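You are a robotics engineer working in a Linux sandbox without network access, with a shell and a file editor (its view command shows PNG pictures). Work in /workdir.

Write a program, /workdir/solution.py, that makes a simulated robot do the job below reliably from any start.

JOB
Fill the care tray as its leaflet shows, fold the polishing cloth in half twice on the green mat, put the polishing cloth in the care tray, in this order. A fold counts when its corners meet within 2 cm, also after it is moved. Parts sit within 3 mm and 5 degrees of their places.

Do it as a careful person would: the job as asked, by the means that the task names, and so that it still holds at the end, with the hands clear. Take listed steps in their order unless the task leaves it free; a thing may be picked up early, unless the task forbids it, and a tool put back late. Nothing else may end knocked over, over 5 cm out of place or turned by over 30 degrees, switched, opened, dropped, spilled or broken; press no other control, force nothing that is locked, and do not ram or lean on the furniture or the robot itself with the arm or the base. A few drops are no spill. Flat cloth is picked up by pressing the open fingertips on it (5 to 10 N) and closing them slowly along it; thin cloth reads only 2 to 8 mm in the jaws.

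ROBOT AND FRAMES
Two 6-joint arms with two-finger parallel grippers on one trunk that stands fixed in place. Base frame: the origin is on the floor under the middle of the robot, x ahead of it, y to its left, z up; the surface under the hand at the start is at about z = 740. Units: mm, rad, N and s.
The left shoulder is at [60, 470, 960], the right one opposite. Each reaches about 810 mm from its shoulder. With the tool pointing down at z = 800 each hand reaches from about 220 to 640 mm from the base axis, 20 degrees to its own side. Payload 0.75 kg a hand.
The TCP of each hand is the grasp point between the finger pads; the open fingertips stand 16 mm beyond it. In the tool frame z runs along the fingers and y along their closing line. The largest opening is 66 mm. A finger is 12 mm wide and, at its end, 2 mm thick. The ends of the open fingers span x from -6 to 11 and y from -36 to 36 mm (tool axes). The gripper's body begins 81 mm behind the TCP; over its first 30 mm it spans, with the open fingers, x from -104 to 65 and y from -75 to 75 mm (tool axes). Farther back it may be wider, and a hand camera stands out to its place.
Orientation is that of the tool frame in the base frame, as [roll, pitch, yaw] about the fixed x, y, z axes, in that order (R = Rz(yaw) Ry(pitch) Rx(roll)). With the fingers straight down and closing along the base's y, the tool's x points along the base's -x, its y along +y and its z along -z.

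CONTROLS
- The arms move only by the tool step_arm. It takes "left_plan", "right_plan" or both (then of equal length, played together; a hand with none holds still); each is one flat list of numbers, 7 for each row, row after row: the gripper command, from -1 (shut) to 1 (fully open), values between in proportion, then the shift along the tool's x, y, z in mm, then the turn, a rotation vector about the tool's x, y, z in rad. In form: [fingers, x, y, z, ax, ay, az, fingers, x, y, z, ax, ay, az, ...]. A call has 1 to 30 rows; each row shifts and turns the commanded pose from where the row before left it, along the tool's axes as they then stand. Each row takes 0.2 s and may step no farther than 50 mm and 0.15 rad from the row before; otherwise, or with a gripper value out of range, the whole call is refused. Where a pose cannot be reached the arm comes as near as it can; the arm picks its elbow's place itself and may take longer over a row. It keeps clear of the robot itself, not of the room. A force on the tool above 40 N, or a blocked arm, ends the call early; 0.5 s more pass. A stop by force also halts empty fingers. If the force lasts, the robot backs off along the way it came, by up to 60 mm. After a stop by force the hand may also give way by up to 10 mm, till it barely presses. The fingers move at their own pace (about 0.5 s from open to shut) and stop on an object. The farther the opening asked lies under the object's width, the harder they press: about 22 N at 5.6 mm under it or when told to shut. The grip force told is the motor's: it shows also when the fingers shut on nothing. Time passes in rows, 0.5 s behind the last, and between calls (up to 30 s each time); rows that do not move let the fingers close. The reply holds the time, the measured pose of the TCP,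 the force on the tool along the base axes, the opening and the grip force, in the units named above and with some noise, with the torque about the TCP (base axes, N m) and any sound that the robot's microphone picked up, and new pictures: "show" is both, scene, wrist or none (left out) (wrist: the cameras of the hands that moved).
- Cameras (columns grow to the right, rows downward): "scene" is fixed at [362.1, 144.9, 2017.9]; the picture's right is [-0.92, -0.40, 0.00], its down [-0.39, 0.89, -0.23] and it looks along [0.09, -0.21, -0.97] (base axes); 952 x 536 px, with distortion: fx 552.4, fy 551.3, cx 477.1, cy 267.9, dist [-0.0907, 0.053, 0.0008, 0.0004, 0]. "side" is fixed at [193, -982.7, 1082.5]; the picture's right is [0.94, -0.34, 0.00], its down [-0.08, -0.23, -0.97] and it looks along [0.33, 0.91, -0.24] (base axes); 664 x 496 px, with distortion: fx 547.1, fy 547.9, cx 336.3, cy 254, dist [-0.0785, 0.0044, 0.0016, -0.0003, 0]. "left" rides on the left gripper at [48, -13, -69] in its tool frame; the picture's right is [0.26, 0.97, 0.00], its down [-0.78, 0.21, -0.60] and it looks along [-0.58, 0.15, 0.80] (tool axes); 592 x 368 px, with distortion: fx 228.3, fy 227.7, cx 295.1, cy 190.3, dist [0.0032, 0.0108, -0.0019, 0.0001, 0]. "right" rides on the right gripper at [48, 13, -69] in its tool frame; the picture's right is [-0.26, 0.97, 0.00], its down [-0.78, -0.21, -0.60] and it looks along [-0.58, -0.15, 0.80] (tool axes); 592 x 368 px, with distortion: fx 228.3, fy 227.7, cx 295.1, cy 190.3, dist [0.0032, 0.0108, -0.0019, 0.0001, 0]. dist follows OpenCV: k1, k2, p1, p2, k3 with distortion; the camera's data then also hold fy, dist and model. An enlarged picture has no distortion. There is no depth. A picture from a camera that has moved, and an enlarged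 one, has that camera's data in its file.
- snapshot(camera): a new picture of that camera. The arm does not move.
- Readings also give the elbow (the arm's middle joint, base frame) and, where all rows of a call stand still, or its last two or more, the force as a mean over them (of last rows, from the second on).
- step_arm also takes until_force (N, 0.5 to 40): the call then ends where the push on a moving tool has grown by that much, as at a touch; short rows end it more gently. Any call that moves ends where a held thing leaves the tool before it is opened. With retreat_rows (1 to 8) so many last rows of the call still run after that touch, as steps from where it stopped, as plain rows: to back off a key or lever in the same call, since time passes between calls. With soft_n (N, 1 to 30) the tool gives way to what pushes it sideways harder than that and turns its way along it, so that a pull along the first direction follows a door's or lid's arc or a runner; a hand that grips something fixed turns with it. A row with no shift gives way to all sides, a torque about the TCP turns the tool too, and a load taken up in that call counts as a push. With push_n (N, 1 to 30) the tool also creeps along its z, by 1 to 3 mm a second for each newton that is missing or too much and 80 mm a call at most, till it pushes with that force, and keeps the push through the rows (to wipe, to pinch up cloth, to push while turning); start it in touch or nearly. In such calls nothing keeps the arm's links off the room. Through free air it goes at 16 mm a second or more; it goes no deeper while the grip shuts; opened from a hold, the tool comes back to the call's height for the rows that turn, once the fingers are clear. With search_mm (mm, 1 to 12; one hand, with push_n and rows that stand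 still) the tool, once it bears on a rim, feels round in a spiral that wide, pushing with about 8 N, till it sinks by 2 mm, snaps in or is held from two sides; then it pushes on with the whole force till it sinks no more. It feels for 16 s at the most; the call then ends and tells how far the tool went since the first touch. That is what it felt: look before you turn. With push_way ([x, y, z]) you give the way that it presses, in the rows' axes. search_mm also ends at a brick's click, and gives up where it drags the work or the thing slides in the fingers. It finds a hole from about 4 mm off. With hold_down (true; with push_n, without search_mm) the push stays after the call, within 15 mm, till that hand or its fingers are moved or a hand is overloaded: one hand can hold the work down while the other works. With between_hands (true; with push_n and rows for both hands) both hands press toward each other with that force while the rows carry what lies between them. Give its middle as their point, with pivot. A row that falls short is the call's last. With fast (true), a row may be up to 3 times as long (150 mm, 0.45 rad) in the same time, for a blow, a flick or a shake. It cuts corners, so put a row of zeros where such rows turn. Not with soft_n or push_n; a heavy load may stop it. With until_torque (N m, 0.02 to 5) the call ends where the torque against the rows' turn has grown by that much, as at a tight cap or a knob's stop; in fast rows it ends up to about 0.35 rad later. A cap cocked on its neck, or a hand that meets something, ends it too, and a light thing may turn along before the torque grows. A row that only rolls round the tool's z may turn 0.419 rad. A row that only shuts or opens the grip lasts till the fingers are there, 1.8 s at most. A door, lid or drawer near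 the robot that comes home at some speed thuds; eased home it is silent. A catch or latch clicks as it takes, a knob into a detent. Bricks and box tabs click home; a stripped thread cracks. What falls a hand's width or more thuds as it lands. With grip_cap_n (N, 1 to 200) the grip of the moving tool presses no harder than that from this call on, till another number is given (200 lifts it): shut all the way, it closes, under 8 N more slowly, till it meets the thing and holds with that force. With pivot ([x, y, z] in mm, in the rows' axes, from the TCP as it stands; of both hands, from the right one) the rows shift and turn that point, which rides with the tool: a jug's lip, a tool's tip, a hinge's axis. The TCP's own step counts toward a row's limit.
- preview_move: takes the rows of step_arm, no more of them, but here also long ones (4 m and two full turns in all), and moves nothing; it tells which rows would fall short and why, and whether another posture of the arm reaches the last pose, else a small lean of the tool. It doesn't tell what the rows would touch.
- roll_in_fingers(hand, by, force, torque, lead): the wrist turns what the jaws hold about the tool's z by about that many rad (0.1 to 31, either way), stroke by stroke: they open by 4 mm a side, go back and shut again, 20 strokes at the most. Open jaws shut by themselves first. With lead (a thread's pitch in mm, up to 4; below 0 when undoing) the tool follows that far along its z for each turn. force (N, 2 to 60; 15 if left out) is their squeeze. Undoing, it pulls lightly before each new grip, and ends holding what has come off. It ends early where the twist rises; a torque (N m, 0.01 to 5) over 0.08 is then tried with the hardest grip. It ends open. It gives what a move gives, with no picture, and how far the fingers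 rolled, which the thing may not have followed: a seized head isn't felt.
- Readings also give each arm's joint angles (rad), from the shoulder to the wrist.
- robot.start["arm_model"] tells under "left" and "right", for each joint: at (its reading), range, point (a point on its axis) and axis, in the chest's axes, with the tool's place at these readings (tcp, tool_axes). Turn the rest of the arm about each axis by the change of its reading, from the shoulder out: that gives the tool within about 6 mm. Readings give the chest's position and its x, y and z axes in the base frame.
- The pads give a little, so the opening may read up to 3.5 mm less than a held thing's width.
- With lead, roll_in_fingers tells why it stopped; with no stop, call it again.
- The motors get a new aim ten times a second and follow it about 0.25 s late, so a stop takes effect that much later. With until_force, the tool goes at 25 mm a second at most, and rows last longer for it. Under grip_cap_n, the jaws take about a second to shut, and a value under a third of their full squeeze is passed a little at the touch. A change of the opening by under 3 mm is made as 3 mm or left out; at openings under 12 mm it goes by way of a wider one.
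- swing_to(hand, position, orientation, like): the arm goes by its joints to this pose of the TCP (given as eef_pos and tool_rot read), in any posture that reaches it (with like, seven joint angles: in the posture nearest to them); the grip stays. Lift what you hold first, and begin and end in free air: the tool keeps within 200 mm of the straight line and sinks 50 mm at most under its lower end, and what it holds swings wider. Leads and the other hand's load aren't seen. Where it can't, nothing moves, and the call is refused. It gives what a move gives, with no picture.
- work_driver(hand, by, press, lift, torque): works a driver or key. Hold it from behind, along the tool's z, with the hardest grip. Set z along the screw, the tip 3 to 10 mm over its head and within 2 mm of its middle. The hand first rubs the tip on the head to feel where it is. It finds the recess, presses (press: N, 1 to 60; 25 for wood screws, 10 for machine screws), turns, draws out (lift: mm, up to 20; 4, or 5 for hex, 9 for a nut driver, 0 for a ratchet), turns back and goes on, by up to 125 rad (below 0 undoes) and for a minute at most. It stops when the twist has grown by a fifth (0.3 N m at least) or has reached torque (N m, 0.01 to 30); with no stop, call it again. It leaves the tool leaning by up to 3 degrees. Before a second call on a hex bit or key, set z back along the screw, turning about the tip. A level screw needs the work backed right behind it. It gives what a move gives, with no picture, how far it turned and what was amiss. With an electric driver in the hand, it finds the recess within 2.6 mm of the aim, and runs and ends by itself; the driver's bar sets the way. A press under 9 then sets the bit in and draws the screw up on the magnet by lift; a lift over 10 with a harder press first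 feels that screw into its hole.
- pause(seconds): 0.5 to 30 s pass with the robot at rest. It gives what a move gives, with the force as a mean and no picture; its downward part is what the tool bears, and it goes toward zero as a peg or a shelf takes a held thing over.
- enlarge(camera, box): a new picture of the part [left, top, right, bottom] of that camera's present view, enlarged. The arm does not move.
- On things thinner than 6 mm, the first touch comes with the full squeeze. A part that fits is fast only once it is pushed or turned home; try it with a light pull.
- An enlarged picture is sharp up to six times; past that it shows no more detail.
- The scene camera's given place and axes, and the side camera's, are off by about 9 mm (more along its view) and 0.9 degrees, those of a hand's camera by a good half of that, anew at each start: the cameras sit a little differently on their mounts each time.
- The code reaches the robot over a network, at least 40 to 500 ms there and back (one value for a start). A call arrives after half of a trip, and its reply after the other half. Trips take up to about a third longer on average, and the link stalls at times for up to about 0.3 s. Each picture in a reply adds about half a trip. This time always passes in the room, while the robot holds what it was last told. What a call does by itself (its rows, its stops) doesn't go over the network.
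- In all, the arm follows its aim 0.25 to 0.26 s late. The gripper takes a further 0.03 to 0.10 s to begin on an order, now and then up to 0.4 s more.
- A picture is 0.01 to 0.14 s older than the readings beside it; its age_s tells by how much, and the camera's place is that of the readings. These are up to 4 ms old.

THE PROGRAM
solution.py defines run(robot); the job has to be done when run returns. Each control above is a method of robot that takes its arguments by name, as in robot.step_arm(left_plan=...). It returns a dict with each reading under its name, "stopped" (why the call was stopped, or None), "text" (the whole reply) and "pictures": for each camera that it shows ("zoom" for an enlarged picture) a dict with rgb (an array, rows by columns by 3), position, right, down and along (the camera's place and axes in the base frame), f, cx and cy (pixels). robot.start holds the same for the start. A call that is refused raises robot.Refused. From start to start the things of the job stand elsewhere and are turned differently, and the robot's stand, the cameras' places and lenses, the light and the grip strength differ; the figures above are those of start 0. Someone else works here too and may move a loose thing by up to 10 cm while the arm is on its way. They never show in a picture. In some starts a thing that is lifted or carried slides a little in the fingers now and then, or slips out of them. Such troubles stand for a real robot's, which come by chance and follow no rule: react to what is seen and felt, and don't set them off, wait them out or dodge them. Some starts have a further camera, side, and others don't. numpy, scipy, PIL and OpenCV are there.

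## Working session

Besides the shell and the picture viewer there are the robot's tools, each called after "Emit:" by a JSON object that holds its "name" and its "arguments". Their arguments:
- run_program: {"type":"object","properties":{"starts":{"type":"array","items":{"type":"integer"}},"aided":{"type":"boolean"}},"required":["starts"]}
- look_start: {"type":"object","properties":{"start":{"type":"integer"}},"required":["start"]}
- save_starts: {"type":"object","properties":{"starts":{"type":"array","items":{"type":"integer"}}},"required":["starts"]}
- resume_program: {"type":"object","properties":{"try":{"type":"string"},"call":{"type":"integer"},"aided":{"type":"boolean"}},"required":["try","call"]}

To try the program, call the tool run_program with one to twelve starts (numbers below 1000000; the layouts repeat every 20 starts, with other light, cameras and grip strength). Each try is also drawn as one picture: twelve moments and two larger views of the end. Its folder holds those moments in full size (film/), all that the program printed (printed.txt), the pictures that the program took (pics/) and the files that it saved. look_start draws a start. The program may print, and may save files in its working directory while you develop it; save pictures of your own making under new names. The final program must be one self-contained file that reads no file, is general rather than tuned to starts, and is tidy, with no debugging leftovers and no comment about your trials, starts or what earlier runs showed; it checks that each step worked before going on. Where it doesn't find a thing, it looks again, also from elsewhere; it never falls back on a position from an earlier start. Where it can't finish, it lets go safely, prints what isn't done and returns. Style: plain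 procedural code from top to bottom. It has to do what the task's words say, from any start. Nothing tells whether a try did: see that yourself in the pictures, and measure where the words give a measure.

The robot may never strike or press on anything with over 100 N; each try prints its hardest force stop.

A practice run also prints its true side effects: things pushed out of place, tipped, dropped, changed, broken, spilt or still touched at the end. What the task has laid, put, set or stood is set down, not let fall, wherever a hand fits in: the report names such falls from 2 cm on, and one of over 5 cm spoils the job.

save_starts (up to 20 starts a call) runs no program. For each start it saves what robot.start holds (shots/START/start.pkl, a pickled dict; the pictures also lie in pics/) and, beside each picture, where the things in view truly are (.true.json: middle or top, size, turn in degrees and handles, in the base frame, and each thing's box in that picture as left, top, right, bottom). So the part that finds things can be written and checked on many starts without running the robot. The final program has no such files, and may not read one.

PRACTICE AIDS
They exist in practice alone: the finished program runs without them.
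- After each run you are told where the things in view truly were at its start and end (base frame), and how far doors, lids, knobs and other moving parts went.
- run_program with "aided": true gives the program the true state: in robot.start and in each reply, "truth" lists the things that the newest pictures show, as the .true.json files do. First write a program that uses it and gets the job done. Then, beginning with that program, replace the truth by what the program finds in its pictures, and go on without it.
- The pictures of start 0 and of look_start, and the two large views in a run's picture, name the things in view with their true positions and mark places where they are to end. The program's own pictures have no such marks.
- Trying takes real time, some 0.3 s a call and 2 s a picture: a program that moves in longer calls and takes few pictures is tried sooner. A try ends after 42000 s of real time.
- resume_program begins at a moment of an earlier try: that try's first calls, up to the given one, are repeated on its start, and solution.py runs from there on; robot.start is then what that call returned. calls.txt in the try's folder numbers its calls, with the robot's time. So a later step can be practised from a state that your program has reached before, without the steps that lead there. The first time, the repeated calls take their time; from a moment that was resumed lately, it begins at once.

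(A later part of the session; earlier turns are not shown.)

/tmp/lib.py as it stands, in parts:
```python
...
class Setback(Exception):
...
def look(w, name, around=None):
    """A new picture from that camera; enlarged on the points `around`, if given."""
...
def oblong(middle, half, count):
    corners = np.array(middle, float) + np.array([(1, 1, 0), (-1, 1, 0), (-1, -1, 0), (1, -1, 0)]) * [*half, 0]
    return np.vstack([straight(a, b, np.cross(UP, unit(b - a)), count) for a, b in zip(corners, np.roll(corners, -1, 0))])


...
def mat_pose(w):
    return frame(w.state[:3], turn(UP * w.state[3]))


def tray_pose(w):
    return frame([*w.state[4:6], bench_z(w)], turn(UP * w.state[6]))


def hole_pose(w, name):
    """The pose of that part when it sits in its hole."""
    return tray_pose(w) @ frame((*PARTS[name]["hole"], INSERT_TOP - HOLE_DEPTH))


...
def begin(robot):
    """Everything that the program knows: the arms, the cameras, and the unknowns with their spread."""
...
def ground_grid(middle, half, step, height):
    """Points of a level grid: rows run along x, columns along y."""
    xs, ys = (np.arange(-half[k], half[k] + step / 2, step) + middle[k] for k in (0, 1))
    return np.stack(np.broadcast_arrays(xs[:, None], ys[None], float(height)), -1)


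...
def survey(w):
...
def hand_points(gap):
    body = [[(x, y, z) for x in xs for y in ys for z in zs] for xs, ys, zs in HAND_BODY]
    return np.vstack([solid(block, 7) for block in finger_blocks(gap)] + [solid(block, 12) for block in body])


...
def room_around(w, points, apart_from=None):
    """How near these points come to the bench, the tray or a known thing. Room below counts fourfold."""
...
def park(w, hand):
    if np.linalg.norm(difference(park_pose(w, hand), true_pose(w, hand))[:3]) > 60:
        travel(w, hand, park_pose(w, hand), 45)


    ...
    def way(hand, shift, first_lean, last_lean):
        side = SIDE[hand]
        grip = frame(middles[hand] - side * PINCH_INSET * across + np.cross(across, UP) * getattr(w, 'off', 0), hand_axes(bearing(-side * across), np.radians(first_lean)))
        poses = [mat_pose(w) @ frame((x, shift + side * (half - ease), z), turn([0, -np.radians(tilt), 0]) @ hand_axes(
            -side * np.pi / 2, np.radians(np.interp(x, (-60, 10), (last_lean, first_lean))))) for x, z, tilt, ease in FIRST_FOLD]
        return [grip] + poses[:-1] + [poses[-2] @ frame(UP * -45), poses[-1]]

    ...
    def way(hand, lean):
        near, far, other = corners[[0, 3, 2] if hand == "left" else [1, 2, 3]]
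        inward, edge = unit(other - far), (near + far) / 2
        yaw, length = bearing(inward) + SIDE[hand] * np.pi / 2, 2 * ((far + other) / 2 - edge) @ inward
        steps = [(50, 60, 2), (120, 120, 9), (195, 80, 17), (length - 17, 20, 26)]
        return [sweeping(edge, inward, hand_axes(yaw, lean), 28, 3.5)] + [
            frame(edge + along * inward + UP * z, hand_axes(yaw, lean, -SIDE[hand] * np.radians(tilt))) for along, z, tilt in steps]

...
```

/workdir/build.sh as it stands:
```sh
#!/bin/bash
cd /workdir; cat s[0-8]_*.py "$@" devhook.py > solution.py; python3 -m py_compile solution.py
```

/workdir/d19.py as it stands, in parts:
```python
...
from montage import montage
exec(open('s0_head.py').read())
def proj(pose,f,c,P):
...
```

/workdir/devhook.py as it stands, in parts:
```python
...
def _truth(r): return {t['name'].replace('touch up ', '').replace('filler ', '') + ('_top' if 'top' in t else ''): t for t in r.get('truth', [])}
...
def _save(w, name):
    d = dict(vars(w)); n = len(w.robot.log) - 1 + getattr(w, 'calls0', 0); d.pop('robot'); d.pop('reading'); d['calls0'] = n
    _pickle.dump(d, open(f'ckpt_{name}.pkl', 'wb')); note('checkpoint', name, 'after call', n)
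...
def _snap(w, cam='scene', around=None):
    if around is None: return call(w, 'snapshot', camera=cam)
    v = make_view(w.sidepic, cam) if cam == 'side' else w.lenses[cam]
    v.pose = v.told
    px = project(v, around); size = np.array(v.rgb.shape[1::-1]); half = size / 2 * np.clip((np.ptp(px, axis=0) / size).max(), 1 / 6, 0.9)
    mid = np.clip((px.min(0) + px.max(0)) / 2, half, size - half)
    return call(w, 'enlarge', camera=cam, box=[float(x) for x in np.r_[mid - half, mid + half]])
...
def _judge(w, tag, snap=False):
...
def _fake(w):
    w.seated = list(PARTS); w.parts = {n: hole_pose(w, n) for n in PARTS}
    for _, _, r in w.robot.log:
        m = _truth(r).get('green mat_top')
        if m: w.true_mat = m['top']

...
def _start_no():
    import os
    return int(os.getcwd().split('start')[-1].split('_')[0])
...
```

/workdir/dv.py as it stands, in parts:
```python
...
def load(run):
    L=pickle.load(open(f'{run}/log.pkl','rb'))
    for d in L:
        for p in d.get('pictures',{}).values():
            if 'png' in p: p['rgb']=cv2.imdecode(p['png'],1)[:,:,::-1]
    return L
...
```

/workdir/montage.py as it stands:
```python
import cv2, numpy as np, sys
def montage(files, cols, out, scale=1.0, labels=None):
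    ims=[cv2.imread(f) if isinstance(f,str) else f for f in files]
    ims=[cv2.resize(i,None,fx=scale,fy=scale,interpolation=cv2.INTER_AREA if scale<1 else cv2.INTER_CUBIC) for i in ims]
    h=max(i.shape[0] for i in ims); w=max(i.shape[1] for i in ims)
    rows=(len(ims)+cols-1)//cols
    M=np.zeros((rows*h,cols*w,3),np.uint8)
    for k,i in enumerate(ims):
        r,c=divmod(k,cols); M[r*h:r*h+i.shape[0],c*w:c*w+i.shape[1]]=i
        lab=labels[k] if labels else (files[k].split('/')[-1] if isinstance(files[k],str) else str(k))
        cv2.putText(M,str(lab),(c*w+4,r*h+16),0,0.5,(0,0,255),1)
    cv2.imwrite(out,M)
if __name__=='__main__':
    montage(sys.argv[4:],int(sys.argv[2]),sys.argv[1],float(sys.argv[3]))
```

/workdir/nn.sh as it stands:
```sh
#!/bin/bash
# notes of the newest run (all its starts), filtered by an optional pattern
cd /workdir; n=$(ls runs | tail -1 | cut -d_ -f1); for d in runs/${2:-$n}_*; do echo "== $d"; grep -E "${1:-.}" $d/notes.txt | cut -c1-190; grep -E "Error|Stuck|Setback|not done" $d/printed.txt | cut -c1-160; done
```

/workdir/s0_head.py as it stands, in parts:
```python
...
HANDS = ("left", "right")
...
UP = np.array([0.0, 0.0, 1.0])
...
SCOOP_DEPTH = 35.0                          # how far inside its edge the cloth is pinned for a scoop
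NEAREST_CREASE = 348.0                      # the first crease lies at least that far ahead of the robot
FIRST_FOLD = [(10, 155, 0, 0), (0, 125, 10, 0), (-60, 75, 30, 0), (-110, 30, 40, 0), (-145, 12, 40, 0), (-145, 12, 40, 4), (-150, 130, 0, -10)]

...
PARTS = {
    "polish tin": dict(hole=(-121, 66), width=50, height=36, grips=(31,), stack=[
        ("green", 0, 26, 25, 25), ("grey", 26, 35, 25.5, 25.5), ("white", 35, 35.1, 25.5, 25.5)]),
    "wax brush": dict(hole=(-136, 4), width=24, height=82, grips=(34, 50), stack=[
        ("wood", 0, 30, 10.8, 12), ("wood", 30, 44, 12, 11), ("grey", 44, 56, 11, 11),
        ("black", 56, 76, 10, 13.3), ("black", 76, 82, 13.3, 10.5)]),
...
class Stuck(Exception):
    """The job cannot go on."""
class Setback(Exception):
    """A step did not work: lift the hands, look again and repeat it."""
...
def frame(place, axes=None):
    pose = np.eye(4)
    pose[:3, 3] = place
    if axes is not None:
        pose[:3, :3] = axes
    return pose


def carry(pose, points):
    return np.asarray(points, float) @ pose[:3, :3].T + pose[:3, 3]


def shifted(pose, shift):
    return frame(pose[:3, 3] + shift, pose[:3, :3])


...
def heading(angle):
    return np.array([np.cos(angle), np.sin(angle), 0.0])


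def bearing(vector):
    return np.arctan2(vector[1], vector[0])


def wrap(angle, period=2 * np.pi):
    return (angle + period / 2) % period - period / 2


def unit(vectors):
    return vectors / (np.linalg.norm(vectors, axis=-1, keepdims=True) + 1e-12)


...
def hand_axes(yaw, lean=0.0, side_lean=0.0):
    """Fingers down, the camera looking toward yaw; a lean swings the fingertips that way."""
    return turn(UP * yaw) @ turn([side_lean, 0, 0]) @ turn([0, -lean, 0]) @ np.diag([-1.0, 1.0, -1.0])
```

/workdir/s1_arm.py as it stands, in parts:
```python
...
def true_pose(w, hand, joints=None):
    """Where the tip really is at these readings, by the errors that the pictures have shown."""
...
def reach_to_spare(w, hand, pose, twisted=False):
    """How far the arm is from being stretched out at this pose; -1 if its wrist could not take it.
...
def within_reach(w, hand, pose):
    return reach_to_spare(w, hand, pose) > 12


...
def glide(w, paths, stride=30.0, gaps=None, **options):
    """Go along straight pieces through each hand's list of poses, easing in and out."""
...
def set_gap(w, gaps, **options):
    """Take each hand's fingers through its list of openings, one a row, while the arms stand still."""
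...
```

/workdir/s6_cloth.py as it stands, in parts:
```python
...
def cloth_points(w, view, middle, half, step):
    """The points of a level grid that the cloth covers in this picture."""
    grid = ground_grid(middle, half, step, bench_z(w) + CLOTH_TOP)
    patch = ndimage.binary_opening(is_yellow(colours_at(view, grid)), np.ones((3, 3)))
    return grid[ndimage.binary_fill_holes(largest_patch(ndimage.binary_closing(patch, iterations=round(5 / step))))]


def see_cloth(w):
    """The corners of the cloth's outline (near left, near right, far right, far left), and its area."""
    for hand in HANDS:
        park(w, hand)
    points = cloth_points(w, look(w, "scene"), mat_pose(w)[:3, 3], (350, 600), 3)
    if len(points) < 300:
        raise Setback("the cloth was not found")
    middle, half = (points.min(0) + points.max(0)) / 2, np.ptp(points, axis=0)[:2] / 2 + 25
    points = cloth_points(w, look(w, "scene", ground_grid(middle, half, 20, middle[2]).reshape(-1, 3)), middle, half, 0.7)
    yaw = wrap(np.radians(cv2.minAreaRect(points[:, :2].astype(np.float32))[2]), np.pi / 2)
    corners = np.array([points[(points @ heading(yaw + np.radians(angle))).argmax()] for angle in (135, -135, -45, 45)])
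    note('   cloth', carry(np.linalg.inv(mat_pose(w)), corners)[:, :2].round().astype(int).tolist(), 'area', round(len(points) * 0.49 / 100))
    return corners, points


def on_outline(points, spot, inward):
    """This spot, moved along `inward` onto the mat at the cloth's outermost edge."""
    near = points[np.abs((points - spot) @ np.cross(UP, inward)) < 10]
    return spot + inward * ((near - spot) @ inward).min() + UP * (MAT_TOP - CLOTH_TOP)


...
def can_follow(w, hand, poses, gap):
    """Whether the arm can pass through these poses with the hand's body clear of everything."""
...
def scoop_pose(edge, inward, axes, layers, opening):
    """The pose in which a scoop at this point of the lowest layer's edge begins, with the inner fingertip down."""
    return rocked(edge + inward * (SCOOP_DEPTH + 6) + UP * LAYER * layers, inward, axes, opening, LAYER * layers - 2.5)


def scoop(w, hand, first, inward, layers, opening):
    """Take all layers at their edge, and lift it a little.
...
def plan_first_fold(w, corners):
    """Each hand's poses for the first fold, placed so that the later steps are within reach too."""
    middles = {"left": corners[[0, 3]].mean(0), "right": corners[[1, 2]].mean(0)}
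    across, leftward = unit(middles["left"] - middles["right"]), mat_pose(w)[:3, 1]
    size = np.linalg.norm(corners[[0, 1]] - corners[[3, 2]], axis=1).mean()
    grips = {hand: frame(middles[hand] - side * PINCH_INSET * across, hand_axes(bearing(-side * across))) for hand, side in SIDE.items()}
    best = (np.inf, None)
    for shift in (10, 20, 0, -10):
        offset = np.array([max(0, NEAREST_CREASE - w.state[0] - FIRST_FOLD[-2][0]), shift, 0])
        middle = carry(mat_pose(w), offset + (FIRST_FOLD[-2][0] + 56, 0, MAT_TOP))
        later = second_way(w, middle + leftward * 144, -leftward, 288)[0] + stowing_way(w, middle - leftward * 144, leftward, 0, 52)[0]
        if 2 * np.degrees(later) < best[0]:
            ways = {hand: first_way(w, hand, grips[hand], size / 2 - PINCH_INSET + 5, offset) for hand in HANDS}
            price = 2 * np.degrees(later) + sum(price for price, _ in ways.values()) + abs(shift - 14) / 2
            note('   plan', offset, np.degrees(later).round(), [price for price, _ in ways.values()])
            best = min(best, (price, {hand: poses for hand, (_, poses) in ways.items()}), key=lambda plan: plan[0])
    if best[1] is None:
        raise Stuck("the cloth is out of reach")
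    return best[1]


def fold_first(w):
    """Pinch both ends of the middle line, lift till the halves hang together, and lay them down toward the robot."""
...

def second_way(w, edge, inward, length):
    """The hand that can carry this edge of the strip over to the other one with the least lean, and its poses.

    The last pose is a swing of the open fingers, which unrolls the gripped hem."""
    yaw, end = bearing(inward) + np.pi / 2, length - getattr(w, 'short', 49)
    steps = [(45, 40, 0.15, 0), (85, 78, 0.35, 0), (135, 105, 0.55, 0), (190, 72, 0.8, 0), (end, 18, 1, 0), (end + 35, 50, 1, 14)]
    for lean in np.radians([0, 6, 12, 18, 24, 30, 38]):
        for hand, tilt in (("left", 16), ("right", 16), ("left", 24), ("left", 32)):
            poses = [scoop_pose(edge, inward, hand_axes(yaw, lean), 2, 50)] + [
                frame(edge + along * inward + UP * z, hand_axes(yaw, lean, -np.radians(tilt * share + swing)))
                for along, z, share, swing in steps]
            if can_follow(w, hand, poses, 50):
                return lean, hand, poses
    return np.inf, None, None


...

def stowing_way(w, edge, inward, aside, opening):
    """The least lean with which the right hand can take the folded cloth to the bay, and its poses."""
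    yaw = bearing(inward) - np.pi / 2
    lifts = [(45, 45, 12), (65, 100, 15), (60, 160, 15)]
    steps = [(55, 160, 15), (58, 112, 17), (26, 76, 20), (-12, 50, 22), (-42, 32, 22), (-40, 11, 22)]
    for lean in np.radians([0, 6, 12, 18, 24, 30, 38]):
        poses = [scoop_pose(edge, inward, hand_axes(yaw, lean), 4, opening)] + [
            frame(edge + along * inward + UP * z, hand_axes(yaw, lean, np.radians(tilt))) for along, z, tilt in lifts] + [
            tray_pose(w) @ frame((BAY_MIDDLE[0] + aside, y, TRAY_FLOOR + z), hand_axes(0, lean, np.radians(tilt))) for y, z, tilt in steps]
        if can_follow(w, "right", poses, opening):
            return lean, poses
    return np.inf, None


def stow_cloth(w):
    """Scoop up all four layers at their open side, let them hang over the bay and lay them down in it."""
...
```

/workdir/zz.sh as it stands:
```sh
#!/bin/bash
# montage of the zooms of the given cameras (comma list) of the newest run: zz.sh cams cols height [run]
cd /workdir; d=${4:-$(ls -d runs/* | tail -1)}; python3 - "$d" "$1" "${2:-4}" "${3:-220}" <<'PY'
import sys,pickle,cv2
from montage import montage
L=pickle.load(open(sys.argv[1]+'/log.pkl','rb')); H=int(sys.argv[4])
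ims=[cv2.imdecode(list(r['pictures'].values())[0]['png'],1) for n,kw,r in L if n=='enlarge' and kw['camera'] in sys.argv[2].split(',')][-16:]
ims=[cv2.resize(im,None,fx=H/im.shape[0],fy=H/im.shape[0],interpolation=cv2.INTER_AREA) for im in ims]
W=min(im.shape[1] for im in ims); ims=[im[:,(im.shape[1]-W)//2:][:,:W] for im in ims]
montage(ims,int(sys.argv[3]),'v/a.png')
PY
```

View /workdir/start0/pics/000_scene.png

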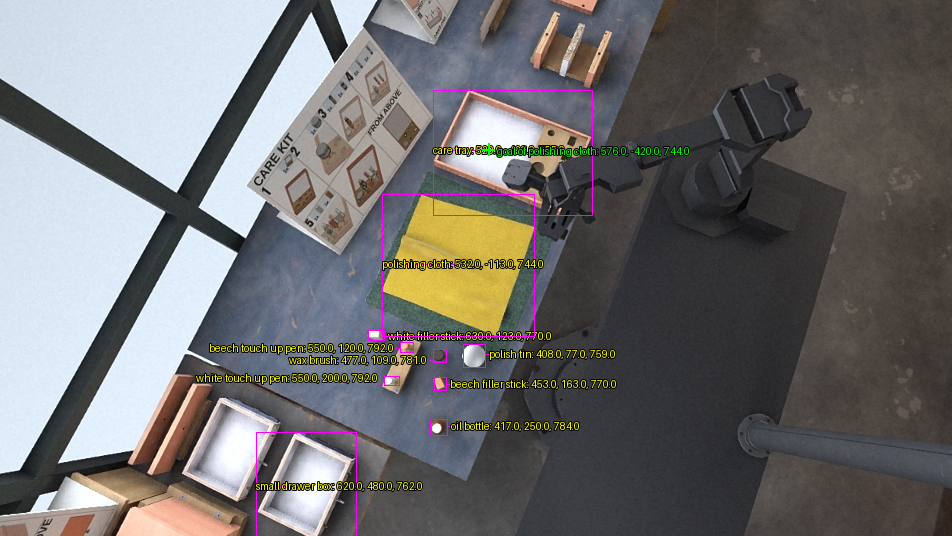

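```bash
cd /workdir && python3 - <<'EOF'
s=open('s6_cloth.py').read()
a=s.index('def see_cloth(w):'); b=s.index('def on_outline')
s=s[:a]+'''def cloth_outline(w, middle, half):
    """The corners of the cloth within this part of the bench (near left, near right, far right, far left), and its points."""
    points = cloth_points(w, look(w, "scene", ground_grid(middle, half, 20, middle[2]).reshape(-1, 3)), middle, half, 0.7)
    if len(points) < 3000:
        raise Setback("the cloth was not found")
    yaw = wrap(np.radians(cv2.minAreaRect(points[:, :2].astype(np.float32))[2]), np.pi / 2)
    corners = np.array([points[(points @ heading(yaw + np.radians(angle))).argmax()] for angle in (135, -135, -45, 45)])
    note('   cloth', carry(np.linalg.inv(mat_pose(w)), corners)[:, :2].round().astype(int).tolist(), 'area', round(len(points) * 0.49 / 100))
    return corners, points


def see_cloth(w):
    """Find the whole cloth, with both hands out of the way."""
    for hand in HANDS:
        park(w, hand)
    points = cloth_points(w, look(w, "scene"), mat_pose(w)[:3, 3], (350, 600), 3)
    if len(points) < 300:
        raise Setback("the cloth was not found")
    return cloth_outline(w, (points.min(0) + points.max(0)) / 2, np.ptp(points, axis=0)[:2] / 2 + 25)


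'''+s[b:]
s=s.replace("if 2 * np.degrees(later) < best[0]:","if later < best[0]:").replace("price = 2 * np.degrees(later) + sum","price = later + sum").replace("np.degrees(later).round()","round(later, 1)")
s=s.replace("+ stowing_way(w, middle - leftward * 144, leftward, 0, 52)[0]","+ 2 * np.degrees(stowing_way(w, middle - leftward * 144, leftward, 0, 52)[0])")
a=s.index('def second_way'); b=s.index('def stowing_way')
s=s[:a]+'''def folding_poses(w, goal, inward, lean, tilt):
    """Poses that carry the gripped edge over to the point `goal` of the other one. The last two unroll the hem."""
    short, z, f1, z1, f2, z2 = getattr(w, 'variant', (46, 18, 20, 20, 35, 35))
    steps = [(243, 40, 0.15), (203, 78, 0.35), (153, 105, 0.55), (98, 72, 0.8), (short, z, 1), (short - f1, z + z1, 1), (short - f2, z + z2, 1)]
    return [frame(goal - back * inward + UP * z, hand_axes(bearing(inward) + np.pi / 2, *np.radians([lean, -tilt * share])))
            for back, z, share in steps]


def second_way(w, edge, inward, length):
    """The best way to fold this edge of the strip over: its price, hand, lean, tilt, and how far the strip is first pulled back."""
    ways = [(1.5 * lean + abs(tilt + 12) + pull / 10, hand, lean, tilt, pull) for lean in (0, 6, 12, 18, 24, 30)
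            for hand, tilts, pulls in (("left", range(getattr(w, 'least', 0), 37, 6), (0, 30, 60, 90)), ("right", (-12, 0, 12), (0,))) for tilt in tilts for pull in pulls]
    for price, hand, lean, tilt, pull in sorted(ways):
        if pull > getattr(w, 'pull_limit', 99): continue
        first = scoop_pose(edge, inward, hand_axes(bearing(inward) + np.pi / 2, np.radians(lean)), 2, 50)
        goal = edge + (length - pull) * inward
        swept = carry(frame(edge - inward * pull + UP * 10, first[:3, :3]), [(x, 0, 0) for x in range(-80, 81, 20)])
        if (within_reach(w, "right", frame(goal, hand_axes(0.0))) or not pull) and (not pull or room_around(w, swept) > 10) and can_follow(
                w, hand, [first] + folding_poses(w, goal, inward, lean, tilt), 50):
            return price, hand, lean, tilt, pull
    return np.inf, None, 0, 0, 0


def fold_second(w):
    """Scoop up the middle of the left edge, both layers, and carry it over to the right one."""
    corners, points = see_cloth(w)
    _judge(w, 'FOLD1')
    inward = unit(corners[2] - corners[3])
    edge, goal = on_outline(points, corners[[0, 3]].mean(0), inward), on_outline(points, corners[[1, 2]].mean(0), -inward)
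    _, hand, lean, tilt, pull = second_way(w, edge, inward, (goal - edge) @ inward)
    if hand is None:
        raise Stuck("the folded cloth is out of reach")
    note('fold 2:', hand, 'lean', lean, 'tilt', tilt, 'pull', pull, 'length', round((goal - edge) @ inward), 'variant', w.variant, w.opening)
    scoop(w, hand, scoop_pose(edge, inward, hand_axes(bearing(inward) + np.pi / 2, np.radians(lean)), 2, 50), inward, 2, 50)
    aside = (true_pose(w, hand)[:3, 3] - edge) @ np.cross(UP, inward)
    if pull:
        glide(w, {hand: [shifted(true_pose(w, hand), -inward * pull - UP * 3)]}, 10)
        corners, points = cloth_outline(w, goal - inward * (pull + 40), (100, 90))
        inward = unit((corners[[1, 2]].mean(0) + aside * np.cross(UP, inward) - true_pose(w, hand)[:3, 3]) * [1, 1, 0])
        before, goal = goal, on_outline(points, corners[[1, 2]].mean(0), -inward)
        note('   pulled', (goal - before).round(), 'yaw', np.degrees(bearing(inward)).round(1), 'taut', ((goal - true_pose(w, hand)[:3, 3]) @ inward).round(1)); _judge(w, 'FOLD1')
    w.lower_edge = goal, -inward
    poses = folding_poses(w, goal + aside * np.cross(UP, inward), inward, lean, tilt)
    glide(w, {hand: poses[:-2]}, 12)
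    note('   laid', (true_pose(w, hand) - poses[-3])[:3, 3].round(), w.reading[hand + '_finger_gap'])
    _shot(w, hand)
    set_gap(w, {hand: np.linspace(w.opening / 2.7, w.opening, 4)})
    _shot(w, hand)
    glide(w, {hand: poses[-2:]}, 12)
    _shot(w, hand)


'''+s[b:]
open('s6_cloth.py','w').write(s)
EOF
cat >> devhook.py <<'EOF'
def _shot(w, hand):
    look(w, hand, carry(true_pose(w, hand), [(x, y, z) for x in (-25, 25) for y in (-70, 70) for z in (-10, 40)]))
def _limit(w):
    T = _truth(w.robot.start); m = w.true_mat; lim = 99
    for n, t in T.items():
        if n in PARTS and t['centre'][0] < m[0] + 25 + max(0, 493 - m[0]) + t['size'][0] / 2: lim = min(lim, t['centre'][1] - t['size'][0] / 2 - 5 - (m[1] + 158))
    w.pull_limit = lim; note('pull limit', lim)
EOF
cat > q10.py <<'EOF'
def run(robot):
    w = begin(robot); n = _start_no()
    survey(w); _fake(w); _limit(w); _save(w, 'survey')
    w.variant, w.opening = ((46, 18, 20, 20, 35, 35), 32) if n in (2, 4, 6, 8, 10) else ((46, 15, 20, 16, 35, 40), 20)
    fold_first(w); _save(w, 'fold1')
    fold_second(w); _save(w, 'fold2')
    stow_cloth(w)
    _snap(w, 'scene', carry(tray_pose(w), oblong((56, 0, 20), (110, 110), 2)[:, 0]))
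EOF
./build.sh q10.py && python3 d21.py && cat > d23.py <<'EOF'
import pickle,glob,numpy as np,time
np.set_printoptions(precision=2,suppress=True,linewidth=200)
src=''.join(open(f).read() for f in sorted(glob.glob('s[0-8]_*.py'))); exec(src)
note=lambda *a:0
w=SimpleNamespace(**pickle.load(open('runs/063_start8/ckpt_survey.pkl','rb')))
for lim in (0,99):
  for mx,my in [(520,-115),(470,-65),(520,-15),(470,-15),(420,-15),(470,35),(520,35),(420,35),(470,85)]:
    w.pull_limit=lim
    w.state[[0,1,3]]=mx,my,0; w.state[4:7]=mx,my-305,0; w.parts={n:hole_pose(w,n) for n in PARTS}; w.parts['stand']=frame((mx+30,my+275,740))
    x=max(mx-145,348)+56; t=time.time()
    print(lim,mx,my,[second_way(w,np.array([x,my+s+144,742.]),np.array([0,-1.,0]),288) for s in (-10,10,20)],round(time.time()-t,1))
EOF
python3 d23.py
```

```text
0.39733866159012243 0.0
520 -115 0.0 1.2 [0 0] 9.0 [32, 24] | [  0 -10] 9.0 [32, 24]
470 -115 10.0 0.8 [23. 10.] 9.0 [8, 24] | [23. 20.] 9.0 [8, 24]
520 -65 0.0 1.9 [0 0] 45.0 [0, 16] | [  0 -10] 36.0 [8, 24]
470 -65 10.0 1.4 [23. 10.] 45.0 [0, 16] | [23. 20.] 60.0 [0, 16]
520 -15 0.0 1.6 [0 0] 39.0 [8, 16] | [  0 -10] 45.0 [8, 16]
470 -15 20.0 1.3 [23. 10.] 45.0 [8, 8] | [23. 20.] 39.0 [8, 8]
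420 -15 10.0 1.5 [73. 10.] 45.0 [8, 16] | [73.  0.] 42.0 [8, 24]
470 35 20.0 1.0 [23. 10.] 33.0 [16, 8] | [23. 20.] 27.0 [16, 8]
520 35 0.0 1.2 [0 0] 27.0 [16, 16] | [  0 -10] 33.0 [16, 16]
420 35 10.0 1.3 [73. 10.] 33.0 [16, 16] | [73.  0.] 30.0 [16, 24]
470 85 10.0 0.9 [23. 10.] 15.0 [24, 8] | [23. 20.] 15.0 [24, 16]
520 85 0.0 1.3 [0 0] 27.0 [24, 40] | [  0 -10] 24.0 [24, 40]
0 520 -115 [(9.0, 'right', 6, -12, 0), (18.0, 'right', 12, -12, 0), (27.0, 'right', 18, -12, 0)] 0.1
0 470 -65 [(27.0, 'right', 18, -12, 0), (45.0, 'right', 30, -12, 0), (84.0, 'left', 24, 36, 0)] 0.6
0 520 -15 [(75.0, 'left', 18, 36, 0), (66.0, 'left', 12, 36, 0), (57.0, 'left', 6, 36, 0)] 0.8
0 470 -15 [(66.0, 'left', 12, 36, 0), (48.0, 'left', 0, 36, 0), (48.0, 'left', 0, 36, 0)] 0.6
0 420 -15 [(66.0, 'left', 12, 36, 0), (48.0, 'left', 0, 36, 0), (48.0, 'left', 0, 36, 0)] 0.6
0 470 35 [(42.0, 'left', 0, 30, 0), (36.0, 'left', 0, 24, 0), (30.0, 'left', 0, 18, 0)] 0.3
0 520 35 [(48.0, 'left', 0, 36, 0), (42.0, 'left', 0, 30, 0), (36.0, 'left', 0, 24, 0)] 0.4
0 420 35 [(42.0, 'left', 0, 30, 0), (36.0, 'left', 0, 24, 0), (30.0, 'left', 0, 18, 0)] 0.3
0 470 85 [(30.0, 'left', 0, 18, 0), (24.0, 'left', 0, 12, 0), (18.0, 'left', 0, 6, 0)] 0.2
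99 520 -115 [(9.0, 'right', 6, -12, 0), (18.0, 'right', 12, -12, 0), (27.0, 'right', 18, -12, 0)] 0.2
99 470 -65 [(27.0, 'right', 18, -12, 0), (45.0, 'right', 30, -12, 0), (60.0, 'left', 6, 36, 30)] 0.7
99 520 -15 [(45.0, 'left', 0, 24, 90), (39.0, 'left', 0, 18, 90), (39.0, 'left', 0, 18, 90)] 0.8
99 470 -15 [(42.0, 'left', 0, 24, 60), (45.0, 'left', 0, 30, 30), (39.0, 'left', 0, 24, 30)] 0.6
99 420 -15 [(42.0, 'left', 0, 24, 60), (45.0, 'left', 0, 30, 30), (39.0, 'left', 0, 24, 30)] 0.6
99 470 35 [(30.0, 'left', 0, 12, 60), (33.0, 'left', 0, 18, 30), (27.0, 'left', 0, 12, 30)] 0.3
99 520 35 [(33.0, 'left', 0, 12, 90), (27.0, 'left', 0, 6, 90), (30.0, 'left', 0, 12, 60)] 0.4
99 420 35 [(30.0, 'left', 0, 12, 60), (33.0, 'left', 0, 18, 30), (27.0, 'left', 0, 12, 30)] 0.3
99 470 85 [(18.0, 'left', 0, 0, 60), (15.0, 'left', 0, 0, 30), (15.0, 'left', 0, 0, 30)] 0.1
```

```bash
cd /workdir && python3 - <<'EOF'
s=open('s0_head.py').read()
s=s.replace("NEAREST_CREASE = 348.0","NEAREST_CREASE = 322.0").replace("(-60, 75, 30, 0), (-110, 30, 40, 0), (-145, 12, 40, 0), (-145, 12, 40, 4)","(-60, 75, 26, 0), (-110, 30, 32, 0), (-145, 12, 32, 0), (-145, 12, 32, 4)")
open('s0_head.py','w').write(s)
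EOF
sed -i 's/max(mx-145,348)/max(mx-145,322)/' d23.py; python3 d21.py; python3 d23.py
python3 - <<'EOF'
import json,glob
for s in range(20):
    T=json.load(open(glob.glob(f'/workdir/shots/{s}/pics/*scene*.true.json')[0])); T=T if isinstance(T,list) else T.get('things',T)
    m=[t for t in T if 'mat' in t['name']][0]; m=m.get('top') or m.get('centre')
    print(s,m[:2],[(t['name'][-5:],round(t['centre'][0]-m[0]),round(t['centre'][1]-m[1])) for t in T[:7] if 'centre' in t and t['centre'][1]-m[1]<290 and t['centre'][0]-m[0]<20])
EOF
```

```text
0.39733866159012243 0.0
520 -115 0.0 1.3 [0 0] 9.0 [32, 24] | [  0 -10] 9.0 [32, 32]
470 -115 0.0 0.8 [0 0] 0.0 [8, 24] | [  0 -10] 0.0 [8, 24]
520 -65 0.0 2.0 [0 0] 45.0 [0, 24] | [  0 -10] 36.0 [8, 24]
470 -65 -10.0 1.2 [0 0] 27.0 [0, 16] | [  0 -10] 18.0 [0, 16]
520 -15 0.0 1.6 [0 0] 39.0 [8, 16] | [  0 -10] 45.0 [8, 16]
470 -15 0.0 1.1 [0 0] 33.0 [8, 8] | [  0 -10] 33.0 [8, 16]
420 -15 20.0 1.2 [47. 20.] 39.0 [8, 8] | [47.  0.] 36.0 [8, 8] | [ 47. -10.] 42.0 [8, 16]
470 35 0.0 0.8 [0 0] 21.0 [16, 8] | [  0 -10] 21.0 [16, 8]
520 35 0.0 1.2 [0 0] 27.0 [16, 16] | [  0 -10] 33.0 [16, 16]
420 35 20.0 0.9 [47. 20.] 21.0 [16, 8] | [47.  0.] 24.0 [16, 8] | [ 47. -10.] 24.0 [16, 16]
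470 85 0.0 0.8 [0 0] 15.0 [24, 0] | [  0 -10] 18.0 [16, 0]
520 85 0.0 1.3 [0 0] 27.0 [24, 40] | [  0 -10] 24.0 [24, 40]
0 520 -115 [(9.0, 'right', 6, -12, 0), (18.0, 'right', 12, -12, 0), (27.0, 'right', 18, -12, 0)] 0.1
0 470 -65 [(18.0, 'right', 12, -12, 0), (36.0, 'right', 24, -12, 0), (45.0, 'right', 30, -12, 0)] 0.3
0 520 -15 [(75.0, 'left', 18, 36, 0), (66.0, 'left', 12, 36, 0), (57.0, 'left', 6, 36, 0)] 0.8
0 470 -15 [(57.0, 'left', 6, 36, 0), (48.0, 'left', 0, 36, 0), (42.0, 'left', 0, 30, 0)] 0.5
0 420 -15 [(48.0, 'left', 0, 36, 0), (42.0, 'left', 0, 30, 0), (42.0, 'left', 0, 30, 0)] 0.4
0 470 35 [(36.0, 'left', 0, 24, 0), (30.0, 'left', 0, 18, 0), (30.0, 'left', 0, 18, 0)] 0.3
0 520 35 [(48.0, 'left', 0, 36, 0), (42.0, 'left', 0, 30, 0), (36.0, 'left', 0, 24, 0)] 0.4
0 420 35 [(36.0, 'left', 0, 24, 0), (30.0, 'left', 0, 18, 0), (30.0, 'left', 0, 18, 0)] 0.3
0 470 85 [(24.0, 'left', 0, 12, 0), (18.0, 'left', 0, 6, 0), (18.0, 'left', 0, 6, 0)] 0.1
99 520 -115 [(9.0, 'right', 6, -12, 0), (18.0, 'right', 12, -12, 0), (27.0, 'right', 18, -12, 0)] 0.2
99 470 -65 [(18.0, 'right', 12, -12, 0), (36.0, 'right', 24, -12, 0), (39.0, 'left', 0, 18, 90)] 0.5
99 520 -15 [(45.0, 'left', 0, 24, 90), (39.0, 'left', 0, 18, 90), (39.0, 'left', 0, 18, 90)] 0.8
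99 470 -15 [(33.0, 'left', 0, 12, 90), (27.0, 'left', 0, 6, 90), (27.0, 'left', 0, 6, 90)] 0.4
99 420 -15 [(42.0, 'left', 0, 24, 60), (39.0, 'left', 0, 24, 30), (39.0, 'left', 0, 24, 30)] 0.6
99 470 35 [(21.0, 'left', 0, 0, 90), (21.0, 'left', 0, 0, 90), (18.0, 'left', 0, 0, 60)] 0.2
99 520 35 [(33.0, 'left', 0, 12, 90), (27.0, 'left', 0, 6, 90), (30.0, 'left', 0, 12, 60)] 0.4
99 420 35 [(24.0, 'left', 0, 6, 60), (27.0, 'left', 0, 12, 30), (21.0, 'left', 0, 6, 30)] 0.2
99 470 85 [(18.0, 'left', 0, 0, 60), (15.0, 'left', 0, 0, 30), (15.0, 'left', 0, 0, 30)] 0.1
0 [520.0, -115.0] [('h tin', -112, 192), ('brush', -43, 224), ('stick', -67, 278)]
1 [470.0, -65.0] [('stick', -169, 252), ('stick', -58, 215)]
2 [470.0, -15.0] [('stick', -110, 228)]
3 [470.0, 35.0] [('stick', -45, 222), ('stick', -156, 220)]
4 [470.0, -15.0] [('ottle', -165, 220)]
5 [420.0, -15.0] [('brush', -44, 270)]
6 [470.0, -15.0] [('h tin', -107, 222), ('stick', -171, 250)]
7 [420.0, 35.0] [('stick', -125, 194)]
8 [470.0, 85.0] [('h tin', -86, 286)]
9 [470.0, -15.0] [('ottle', -147, 254), ('stick', -40, 283)]
10 [470.0, 35.0] [('stick', -87, 256)]
11 [470.0, -15.0] [('stick', -103, 231), ('stick', -175, 242)]
12 [470.0, -15.0] [('h tin', -49, 259), ('ottle', -139, 244)]
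13 [520.0, -15.0] []
14 [470.0, 35.0] [('stick', -35, 229)]
15 [520.0, 35.0] [('h tin', -130, 259)]
16 [470.0, -15.0] [('stick', -35, 255)]
17 [470.0, -15.0] [('brush', -156, 243), ('stick', -142, 289)]
18 [470.0, -15.0] [('h tin', -82, 266), ('stick', -4, 271)]
19 [470.0, -15.0] [('ottle', -72, 225), ('stick', -187, 273)]
```

```bash
cd /workdir && sed -i 's/max(0, 493 - m\[0\])/max(0, 467 - m[0]) - 30/; s/(m\[1\] + 158)/(m[1] + 150)/' devhook.py && ./build.sh q10.py
```

```text
(no output)
```

Emit:
{"name": "run_program", "arguments": {"starts": [12], "aided": true}}

```text
start 12: the program ran to its end; ended at 205 s after 93 calls; force stops 0; side effects: none; picture: runs/071_start12/film.png
truly, at the start (base frame, mm): polish tin middle [421.0, 244.0, 758.0], turned 155.0 degrees; oil bottle middle [331.0, 229.0, 784.0], turned -67.0 degrees; wax brush middle [479.0, 377.0, 781.0], turned -111.0 degrees; beech touch up pen middle [500.0, 220.0, 792.0], turned -90.0 degrees; white touch up pen middle [500.0, 300.0, 792.0], turned -90.0 degrees; beech filler stick middle [665.0, 277.0, 770.0], turned -81.0 degrees; white filler stick middle [698.0, 192.0, 770.0], turned -148.0 degrees; polishing cloth middle [475.0, -19.0, 744.0], its own corners [[323.0, 108.0, 743.0], [340.0, -169.0, 743.0], [626.0, -137.0, 743.0], [611.0, 118.0, 743.0]], 94% lying open; green mat top [470.0, -15.0, 742.0], turned -90.0 degrees; care tray top [526.0, -320.0, 744.0], turned -90.0 degrees; care tray middle [470.0, -320.0, 755.0], turned -90.0 degrees; small drawer box middle [570.0, 580.0, 762.0], turned -90.0 degrees
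truly, at the end (base frame, mm): polish tin middle [421.0, 244.0, 758.0], turned 155.0 degrees; oil bottle middle [331.0, 229.0, 784.0], turned -67.0 degrees; wax brush middle [479.0, 377.0, 781.0], turned -111.0 degrees; beech touch up pen middle [500.0, 220.0, 792.0], turned -90.0 degrees; white touch up pen middle [500.0, 300.0, 792.0], turned -90.0 degrees; beech filler stick middle [665.0, 277.0, 770.0], turned -81.0 degrees; white filler stick middle [698.0, 192.0, 770.0], turned -148.0 degrees; polishing cloth middle [385.0, -27.0, 746.0], its own corners [[460.0, -77.0, 759.0], [449.0, -100.0, 743.0], [449.0, -94.0, 745.0], [459.0, -95.0, 749.0]], 27% lying open; green mat top [470.0, -15.0, 742.0], turned -90.0 degrees; care tray top [526.0, -320.0, 744.0], turned -90.0 degrees; riser side middle [365.0, -630.0, 780.0], turned 90.0 degrees; riser divider middle [435.0, -630.0, 780.0], turned 90.0 degrees; riser side middle [505.0, -630.0, 780.0], turned 90.0 degrees; care tray middle [470.0, -320.0, 755.0], turned -90.0 degrees; small drawer box middle [570.0, 580.0, 762.0], turned -90.0 degrees
Traceback (most recent call last):
  File "solution.py", line 1767, in run
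    try: _run(lg)
         ~~~~^^^^
  File "solution.py", line 1739, in run
    stow_cloth(w)
    ~~~~~~~~~~^^^
  File "solution.py", line 1723, in stow_cloth
    raise Stuck("the folded cloth is out of reach")
<run_path>.Stuck: the folded cloth is out of reach
cpu 6.5
```

```bash
cd /workdir && ./nn.sh && ./zz.sh left,scene 4 260
```

```text
== runs/071_start12
pull limit 73.0
checkpoint survey after call 50
   cloth [[-149, 121], [-131, -154], [155, -122], [140, 134]] area 777
   plan [0 0 0] 42.0 [8, 8]
   plan [  0 -10   0] 42.0 [8, 16]
   shut 2.2 23
   !! 61 stopped in row 11 (right hand): the held thing left the tool; the commanded pose is now the measured one
   weak 2.9 4.1
   shut 2.2 17
   hang 248.6 [2.2, 22.9, 2.2, 17.5]
   HANG near, far [133, 131, 134, 133]
checkpoint fold1 after call 69
   cloth [[-162, 144], [-161, -141], [-18, -143], [-18, 147]] area 421
FOLD1 gaps 2 3 [0, -1, -2] [0, -2, -2] top 747.0
fold 2: left lean 0 tilt 18 pull 60 length 289 variant (46, 15, 20, 16, 35, 40) 20
   landed [-6.9 42.8] [2.8 2.2] 3.8
   felt [-6.1 42.9] [2.3 2. ] 10.1
   jog 1.7 [ 2.4 38.2] [0.3 4.2] 8.7
   !! 79 stopped in row 14 (left hand): the held thing left the tool; the commanded pose is now the measured one
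   swept [28.1 42.2] [1.3 5.7] -0.2
   shut 6.5 12
   lifted 4.0 23
   cloth [[-161, 41], [-157, -89], [-21, -89], [-20, 42]] area 183
   pulled [ 1. 54.  0.] yaw -89.5 taut 254.6
FOLD1 gaps 4 6 [1, -4, -1] [1, -6, -1] top 769.0
   laid [ 3.  6. -6.] 4.0
checkpoint fold2 after call 89
   cloth [[-160, 57], [-165, -82], [-11, -81], [-17, 62]] area 219
FOLD2 worst 30 from FR: NR [0, -6, -2] NL [11, 17, 14] FL [10, -1, 4] top 763.0
    raise Stuck("the folded cloth is out of reach")
<run_path>.Stuck: the folded cloth is out of reach
```

View /workdir/v/a.png

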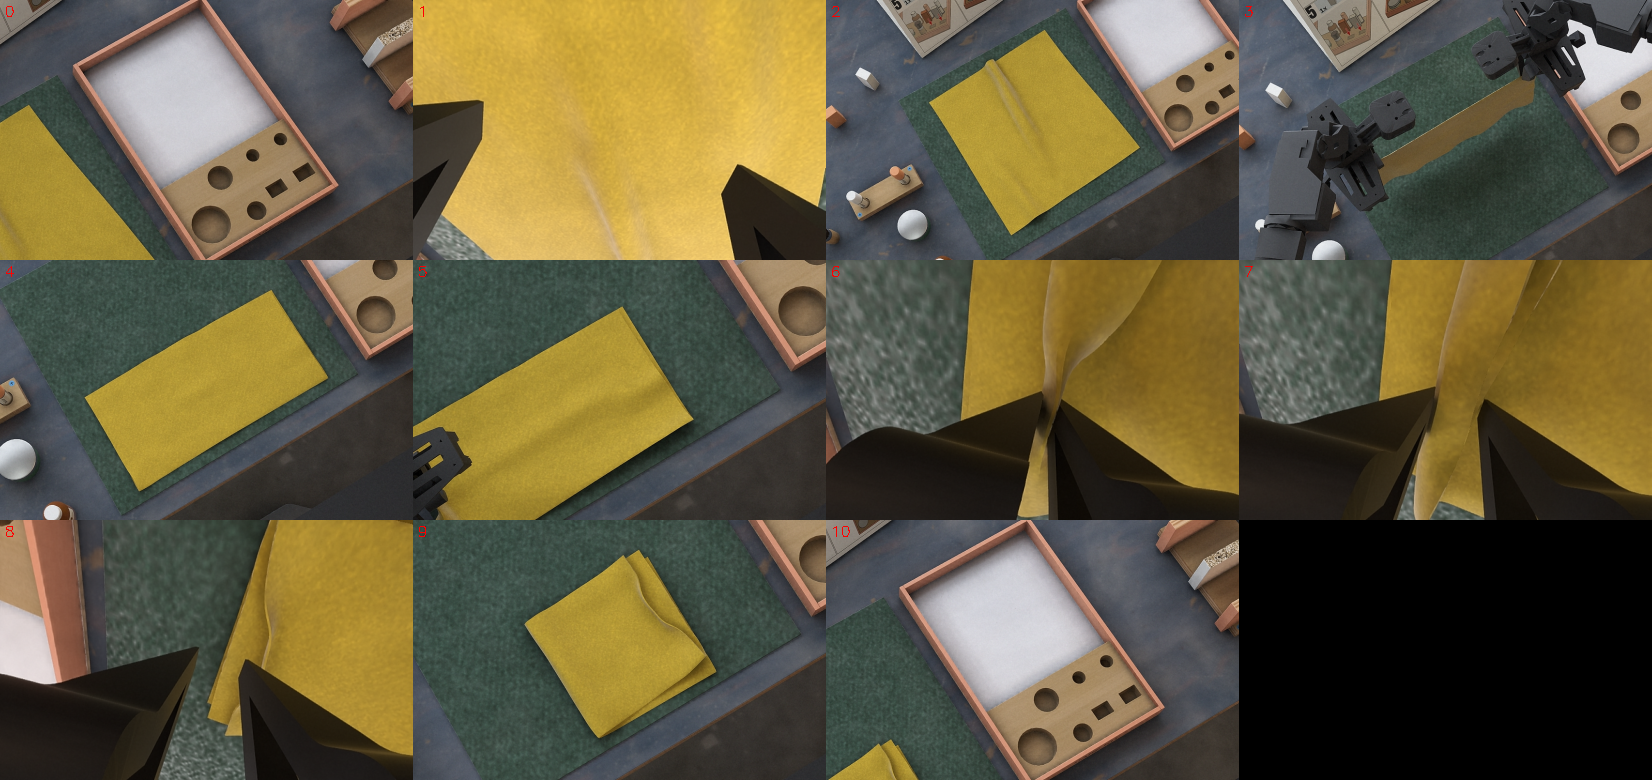

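```bash
cd /workdir && cat > d24.py <<'EOF'
import pickle,glob,numpy as np,time
np.set_printoptions(precision=2,suppress=True,linewidth=200)
src=''.join(open(f).read() for f in sorted(glob.glob('s[0-8]_*.py'))); exec(src)
note=lambda *a:0
w=SimpleNamespace(**pickle.load(open('runs/071_start12/ckpt_fold2.pkl','rb')))
print(w.lower_edge, w.state[:7])
def can_follow(w,hand,poses,gap):
    points = hand_points(gap); body = points[points[:, 2] < -20]
    print([round(reach_to_spare(w,hand,p,True)) for p in poses],[round(room_around(w,carry(p,body))) for p in poses]); return False
stowing_way(w,*w.lower_edge,3,52)
EOF
python3 d24.py
```

```text
(array([ 385.6 , -108.61,  741.51]), array([-0.01,  1.  ,  0.  ])) [ 475.23  -20.15  739.51   -0.01  471.93 -325.73   -0.  ]
[109, 118, 105, 94, 91, 104, 121, 131, 135, 135] [64, 84, 111, 140, 102, 77, 54, 38, 14, 3]
[124, 133, 119, 108, 112, 126, 143, 154, 157, 157] [64, 81, 111, 138, 97, 70, 46, 36, 14, 3]
[138, 147, 133, 122, 132, 147, 165, 176, 180, 179] [63, 78, 110, 137, 93, 63, 39, 35, 13, 3]
[151, 159, 145, 135, 153, 168, 186, 198, 201, 201] [57, 78, 110, 136, 90, 55, 30, 27, 12, 1]
[162, 170, 157, 147, 174, 188, 207, 218, 222, 221] [51, 76, 111, 136, 86, 52, 25, 19, 12, -1]
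[172, 180, 166, 158, 194, 207, 226, 238, 242, 240] [49, 69, 107, 133, 82, 44, 17, 13, 10, -2]
[183, 189, 176, 170, 218, -1, -1, 261, 265, 262] [49, 67, 107, 131, 72, 31, 15, 6, 6, -2]
```

```bash
cd /workdir && sed -i 's/if can_follow(w, "right", poses, opening):/if can_follow(w, "right", poses[:4], opening) and can_follow(w, "right", poses[3:], 32):/' s6_cloth.py && sed -i 's/^def can_follow(w,hand,poses,gap):/def can_follow_(w,hand,poses,gap):/; s/^stowing_way(w,\*w.lower_edge,3,52)/print(stowing_way(w,*w.lower_edge,3,52)[0])/' d24.py && python3 d24.py && python3 d21.py | cut -c1-120
cat > q10.py <<'EOF'
def run(robot):
    w = begin(robot); n = _start_no()
    survey(w); _fake(w); _limit(w); _save(w, 'survey')
    w.variant, w.opening = [((46, 18, 20, 20, 35, 35), 32), ((48, 16, 30, 14, 50, 40), 32), ((48, 16, 30, 14, 50, 40), 20)][{0: 0, 1: 0, 2: 0, 8: 0, 9: 0, 13: 0, 10: 1, 16: 1, 18: 1, 5: 1, 15: 2, 17: 2}.get(n, 0)]
    fold_first(w); _save(w, 'fold1')
    fold_second(w); _save(w, 'fold2')
    stow_cloth(w)
    _snap(w, 'scene', carry(tray_pose(w), oblong((56, 0, 20), (110, 110), 2)[:, 0]))
EOF
./build.sh q10.py
```

```text
(array([ 385.6 , -108.61,  741.51]), array([-0.01,  1.  ,  0.  ])) [ 475.23  -20.15  739.51   -0.01  471.93 -325.73   -0.  ]
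0.0
0.39733866159012243 0.0
520 -115 10.0 1.5 [ 0 10] 18.0 [24, 24] | [ 0 20] 27.0 [16, 24] | [0 0] 9.0 [32, 24] | [  0 -10] 9.0 [32, 32]
470 -115 10.0 0.9 [ 0 10] 0.0 [8, 24] | [ 0 20] 0.0 [8, 24] | [0 0] 0.0 [8, 24] | [  0 -10] 0.0 [8, 24]
520 -65 0.0 1.9 [ 0 10] 51.0 [8, 16] | [ 0 20] 51.0 [8, 16] | [0 0] 45.0 [0, 24] | [  0 -10] 36.0 [8, 24]
470 -65 -10.0 1.1 [ 0 10] 36.0 [0, 16] | [ 0 20] 39.0 [0, 16] | [0 0] 27.0 [0, 16] | [  0 -10] 18.0 [0, 16]
520 -15 10.0 1.5 [ 0 10] 39.0 [8, 16] | [ 0 20] 39.0 [16, 8] | [0 0] 39.0 [8, 16] | [  0 -10] 45.0 [8, 16]
470 -15 10.0 1.0 [ 0 10] 27.0 [8, 8] | [ 0 20] 27.0 [8, 8] | [0 0] 33.0 [8, 8] | [  0 -10] 33.0 [8, 16]
420 -15 10.0 1.2 [47. 10.] 39.0 [8, 8] | [47. 20.] 39.0 [8, 8] | [47.  0.] 36.0 [8, 8] | [ 47. -10.] 42.0 [8, 16]
470 35 20.0 0.7 [ 0 10] 21.0 [16, 0] | [ 0 20] 18.0 [16, 0] | [0 0] 21.0 [16, 8] | [  0 -10] 21.0 [16, 8]
520 35 10.0 1.3 [ 0 10] 27.0 [16, 16] | [ 0 20] 30.0 [16, 16] | [0 0] 27.0 [16, 16] | [  0 -10] 33.0 [16, 16]
420 35 20.0 0.9 [47. 10.] 27.0 [16, 8] | [47. 20.] 21.0 [16, 8] | [47.  0.] 24.0 [16, 8] | [ 47. -10.] 24.0 [16, 16]
470 85 10.0 0.8 [ 0 10] 15.0 [24, 0] | [ 0 20] 15.0 [24, 0] | [0 0] 15.0 [24, 0] | [  0 -10] 18.0 [16, 0]
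520 85 10.0 1.7 [ 0 10] 21.0 [24, 40] | [ 0 20] 21.0 [24, 40] | [0 0] 27.0 [24, 40] | [  0 -10] 24.0 [24, 40]
```

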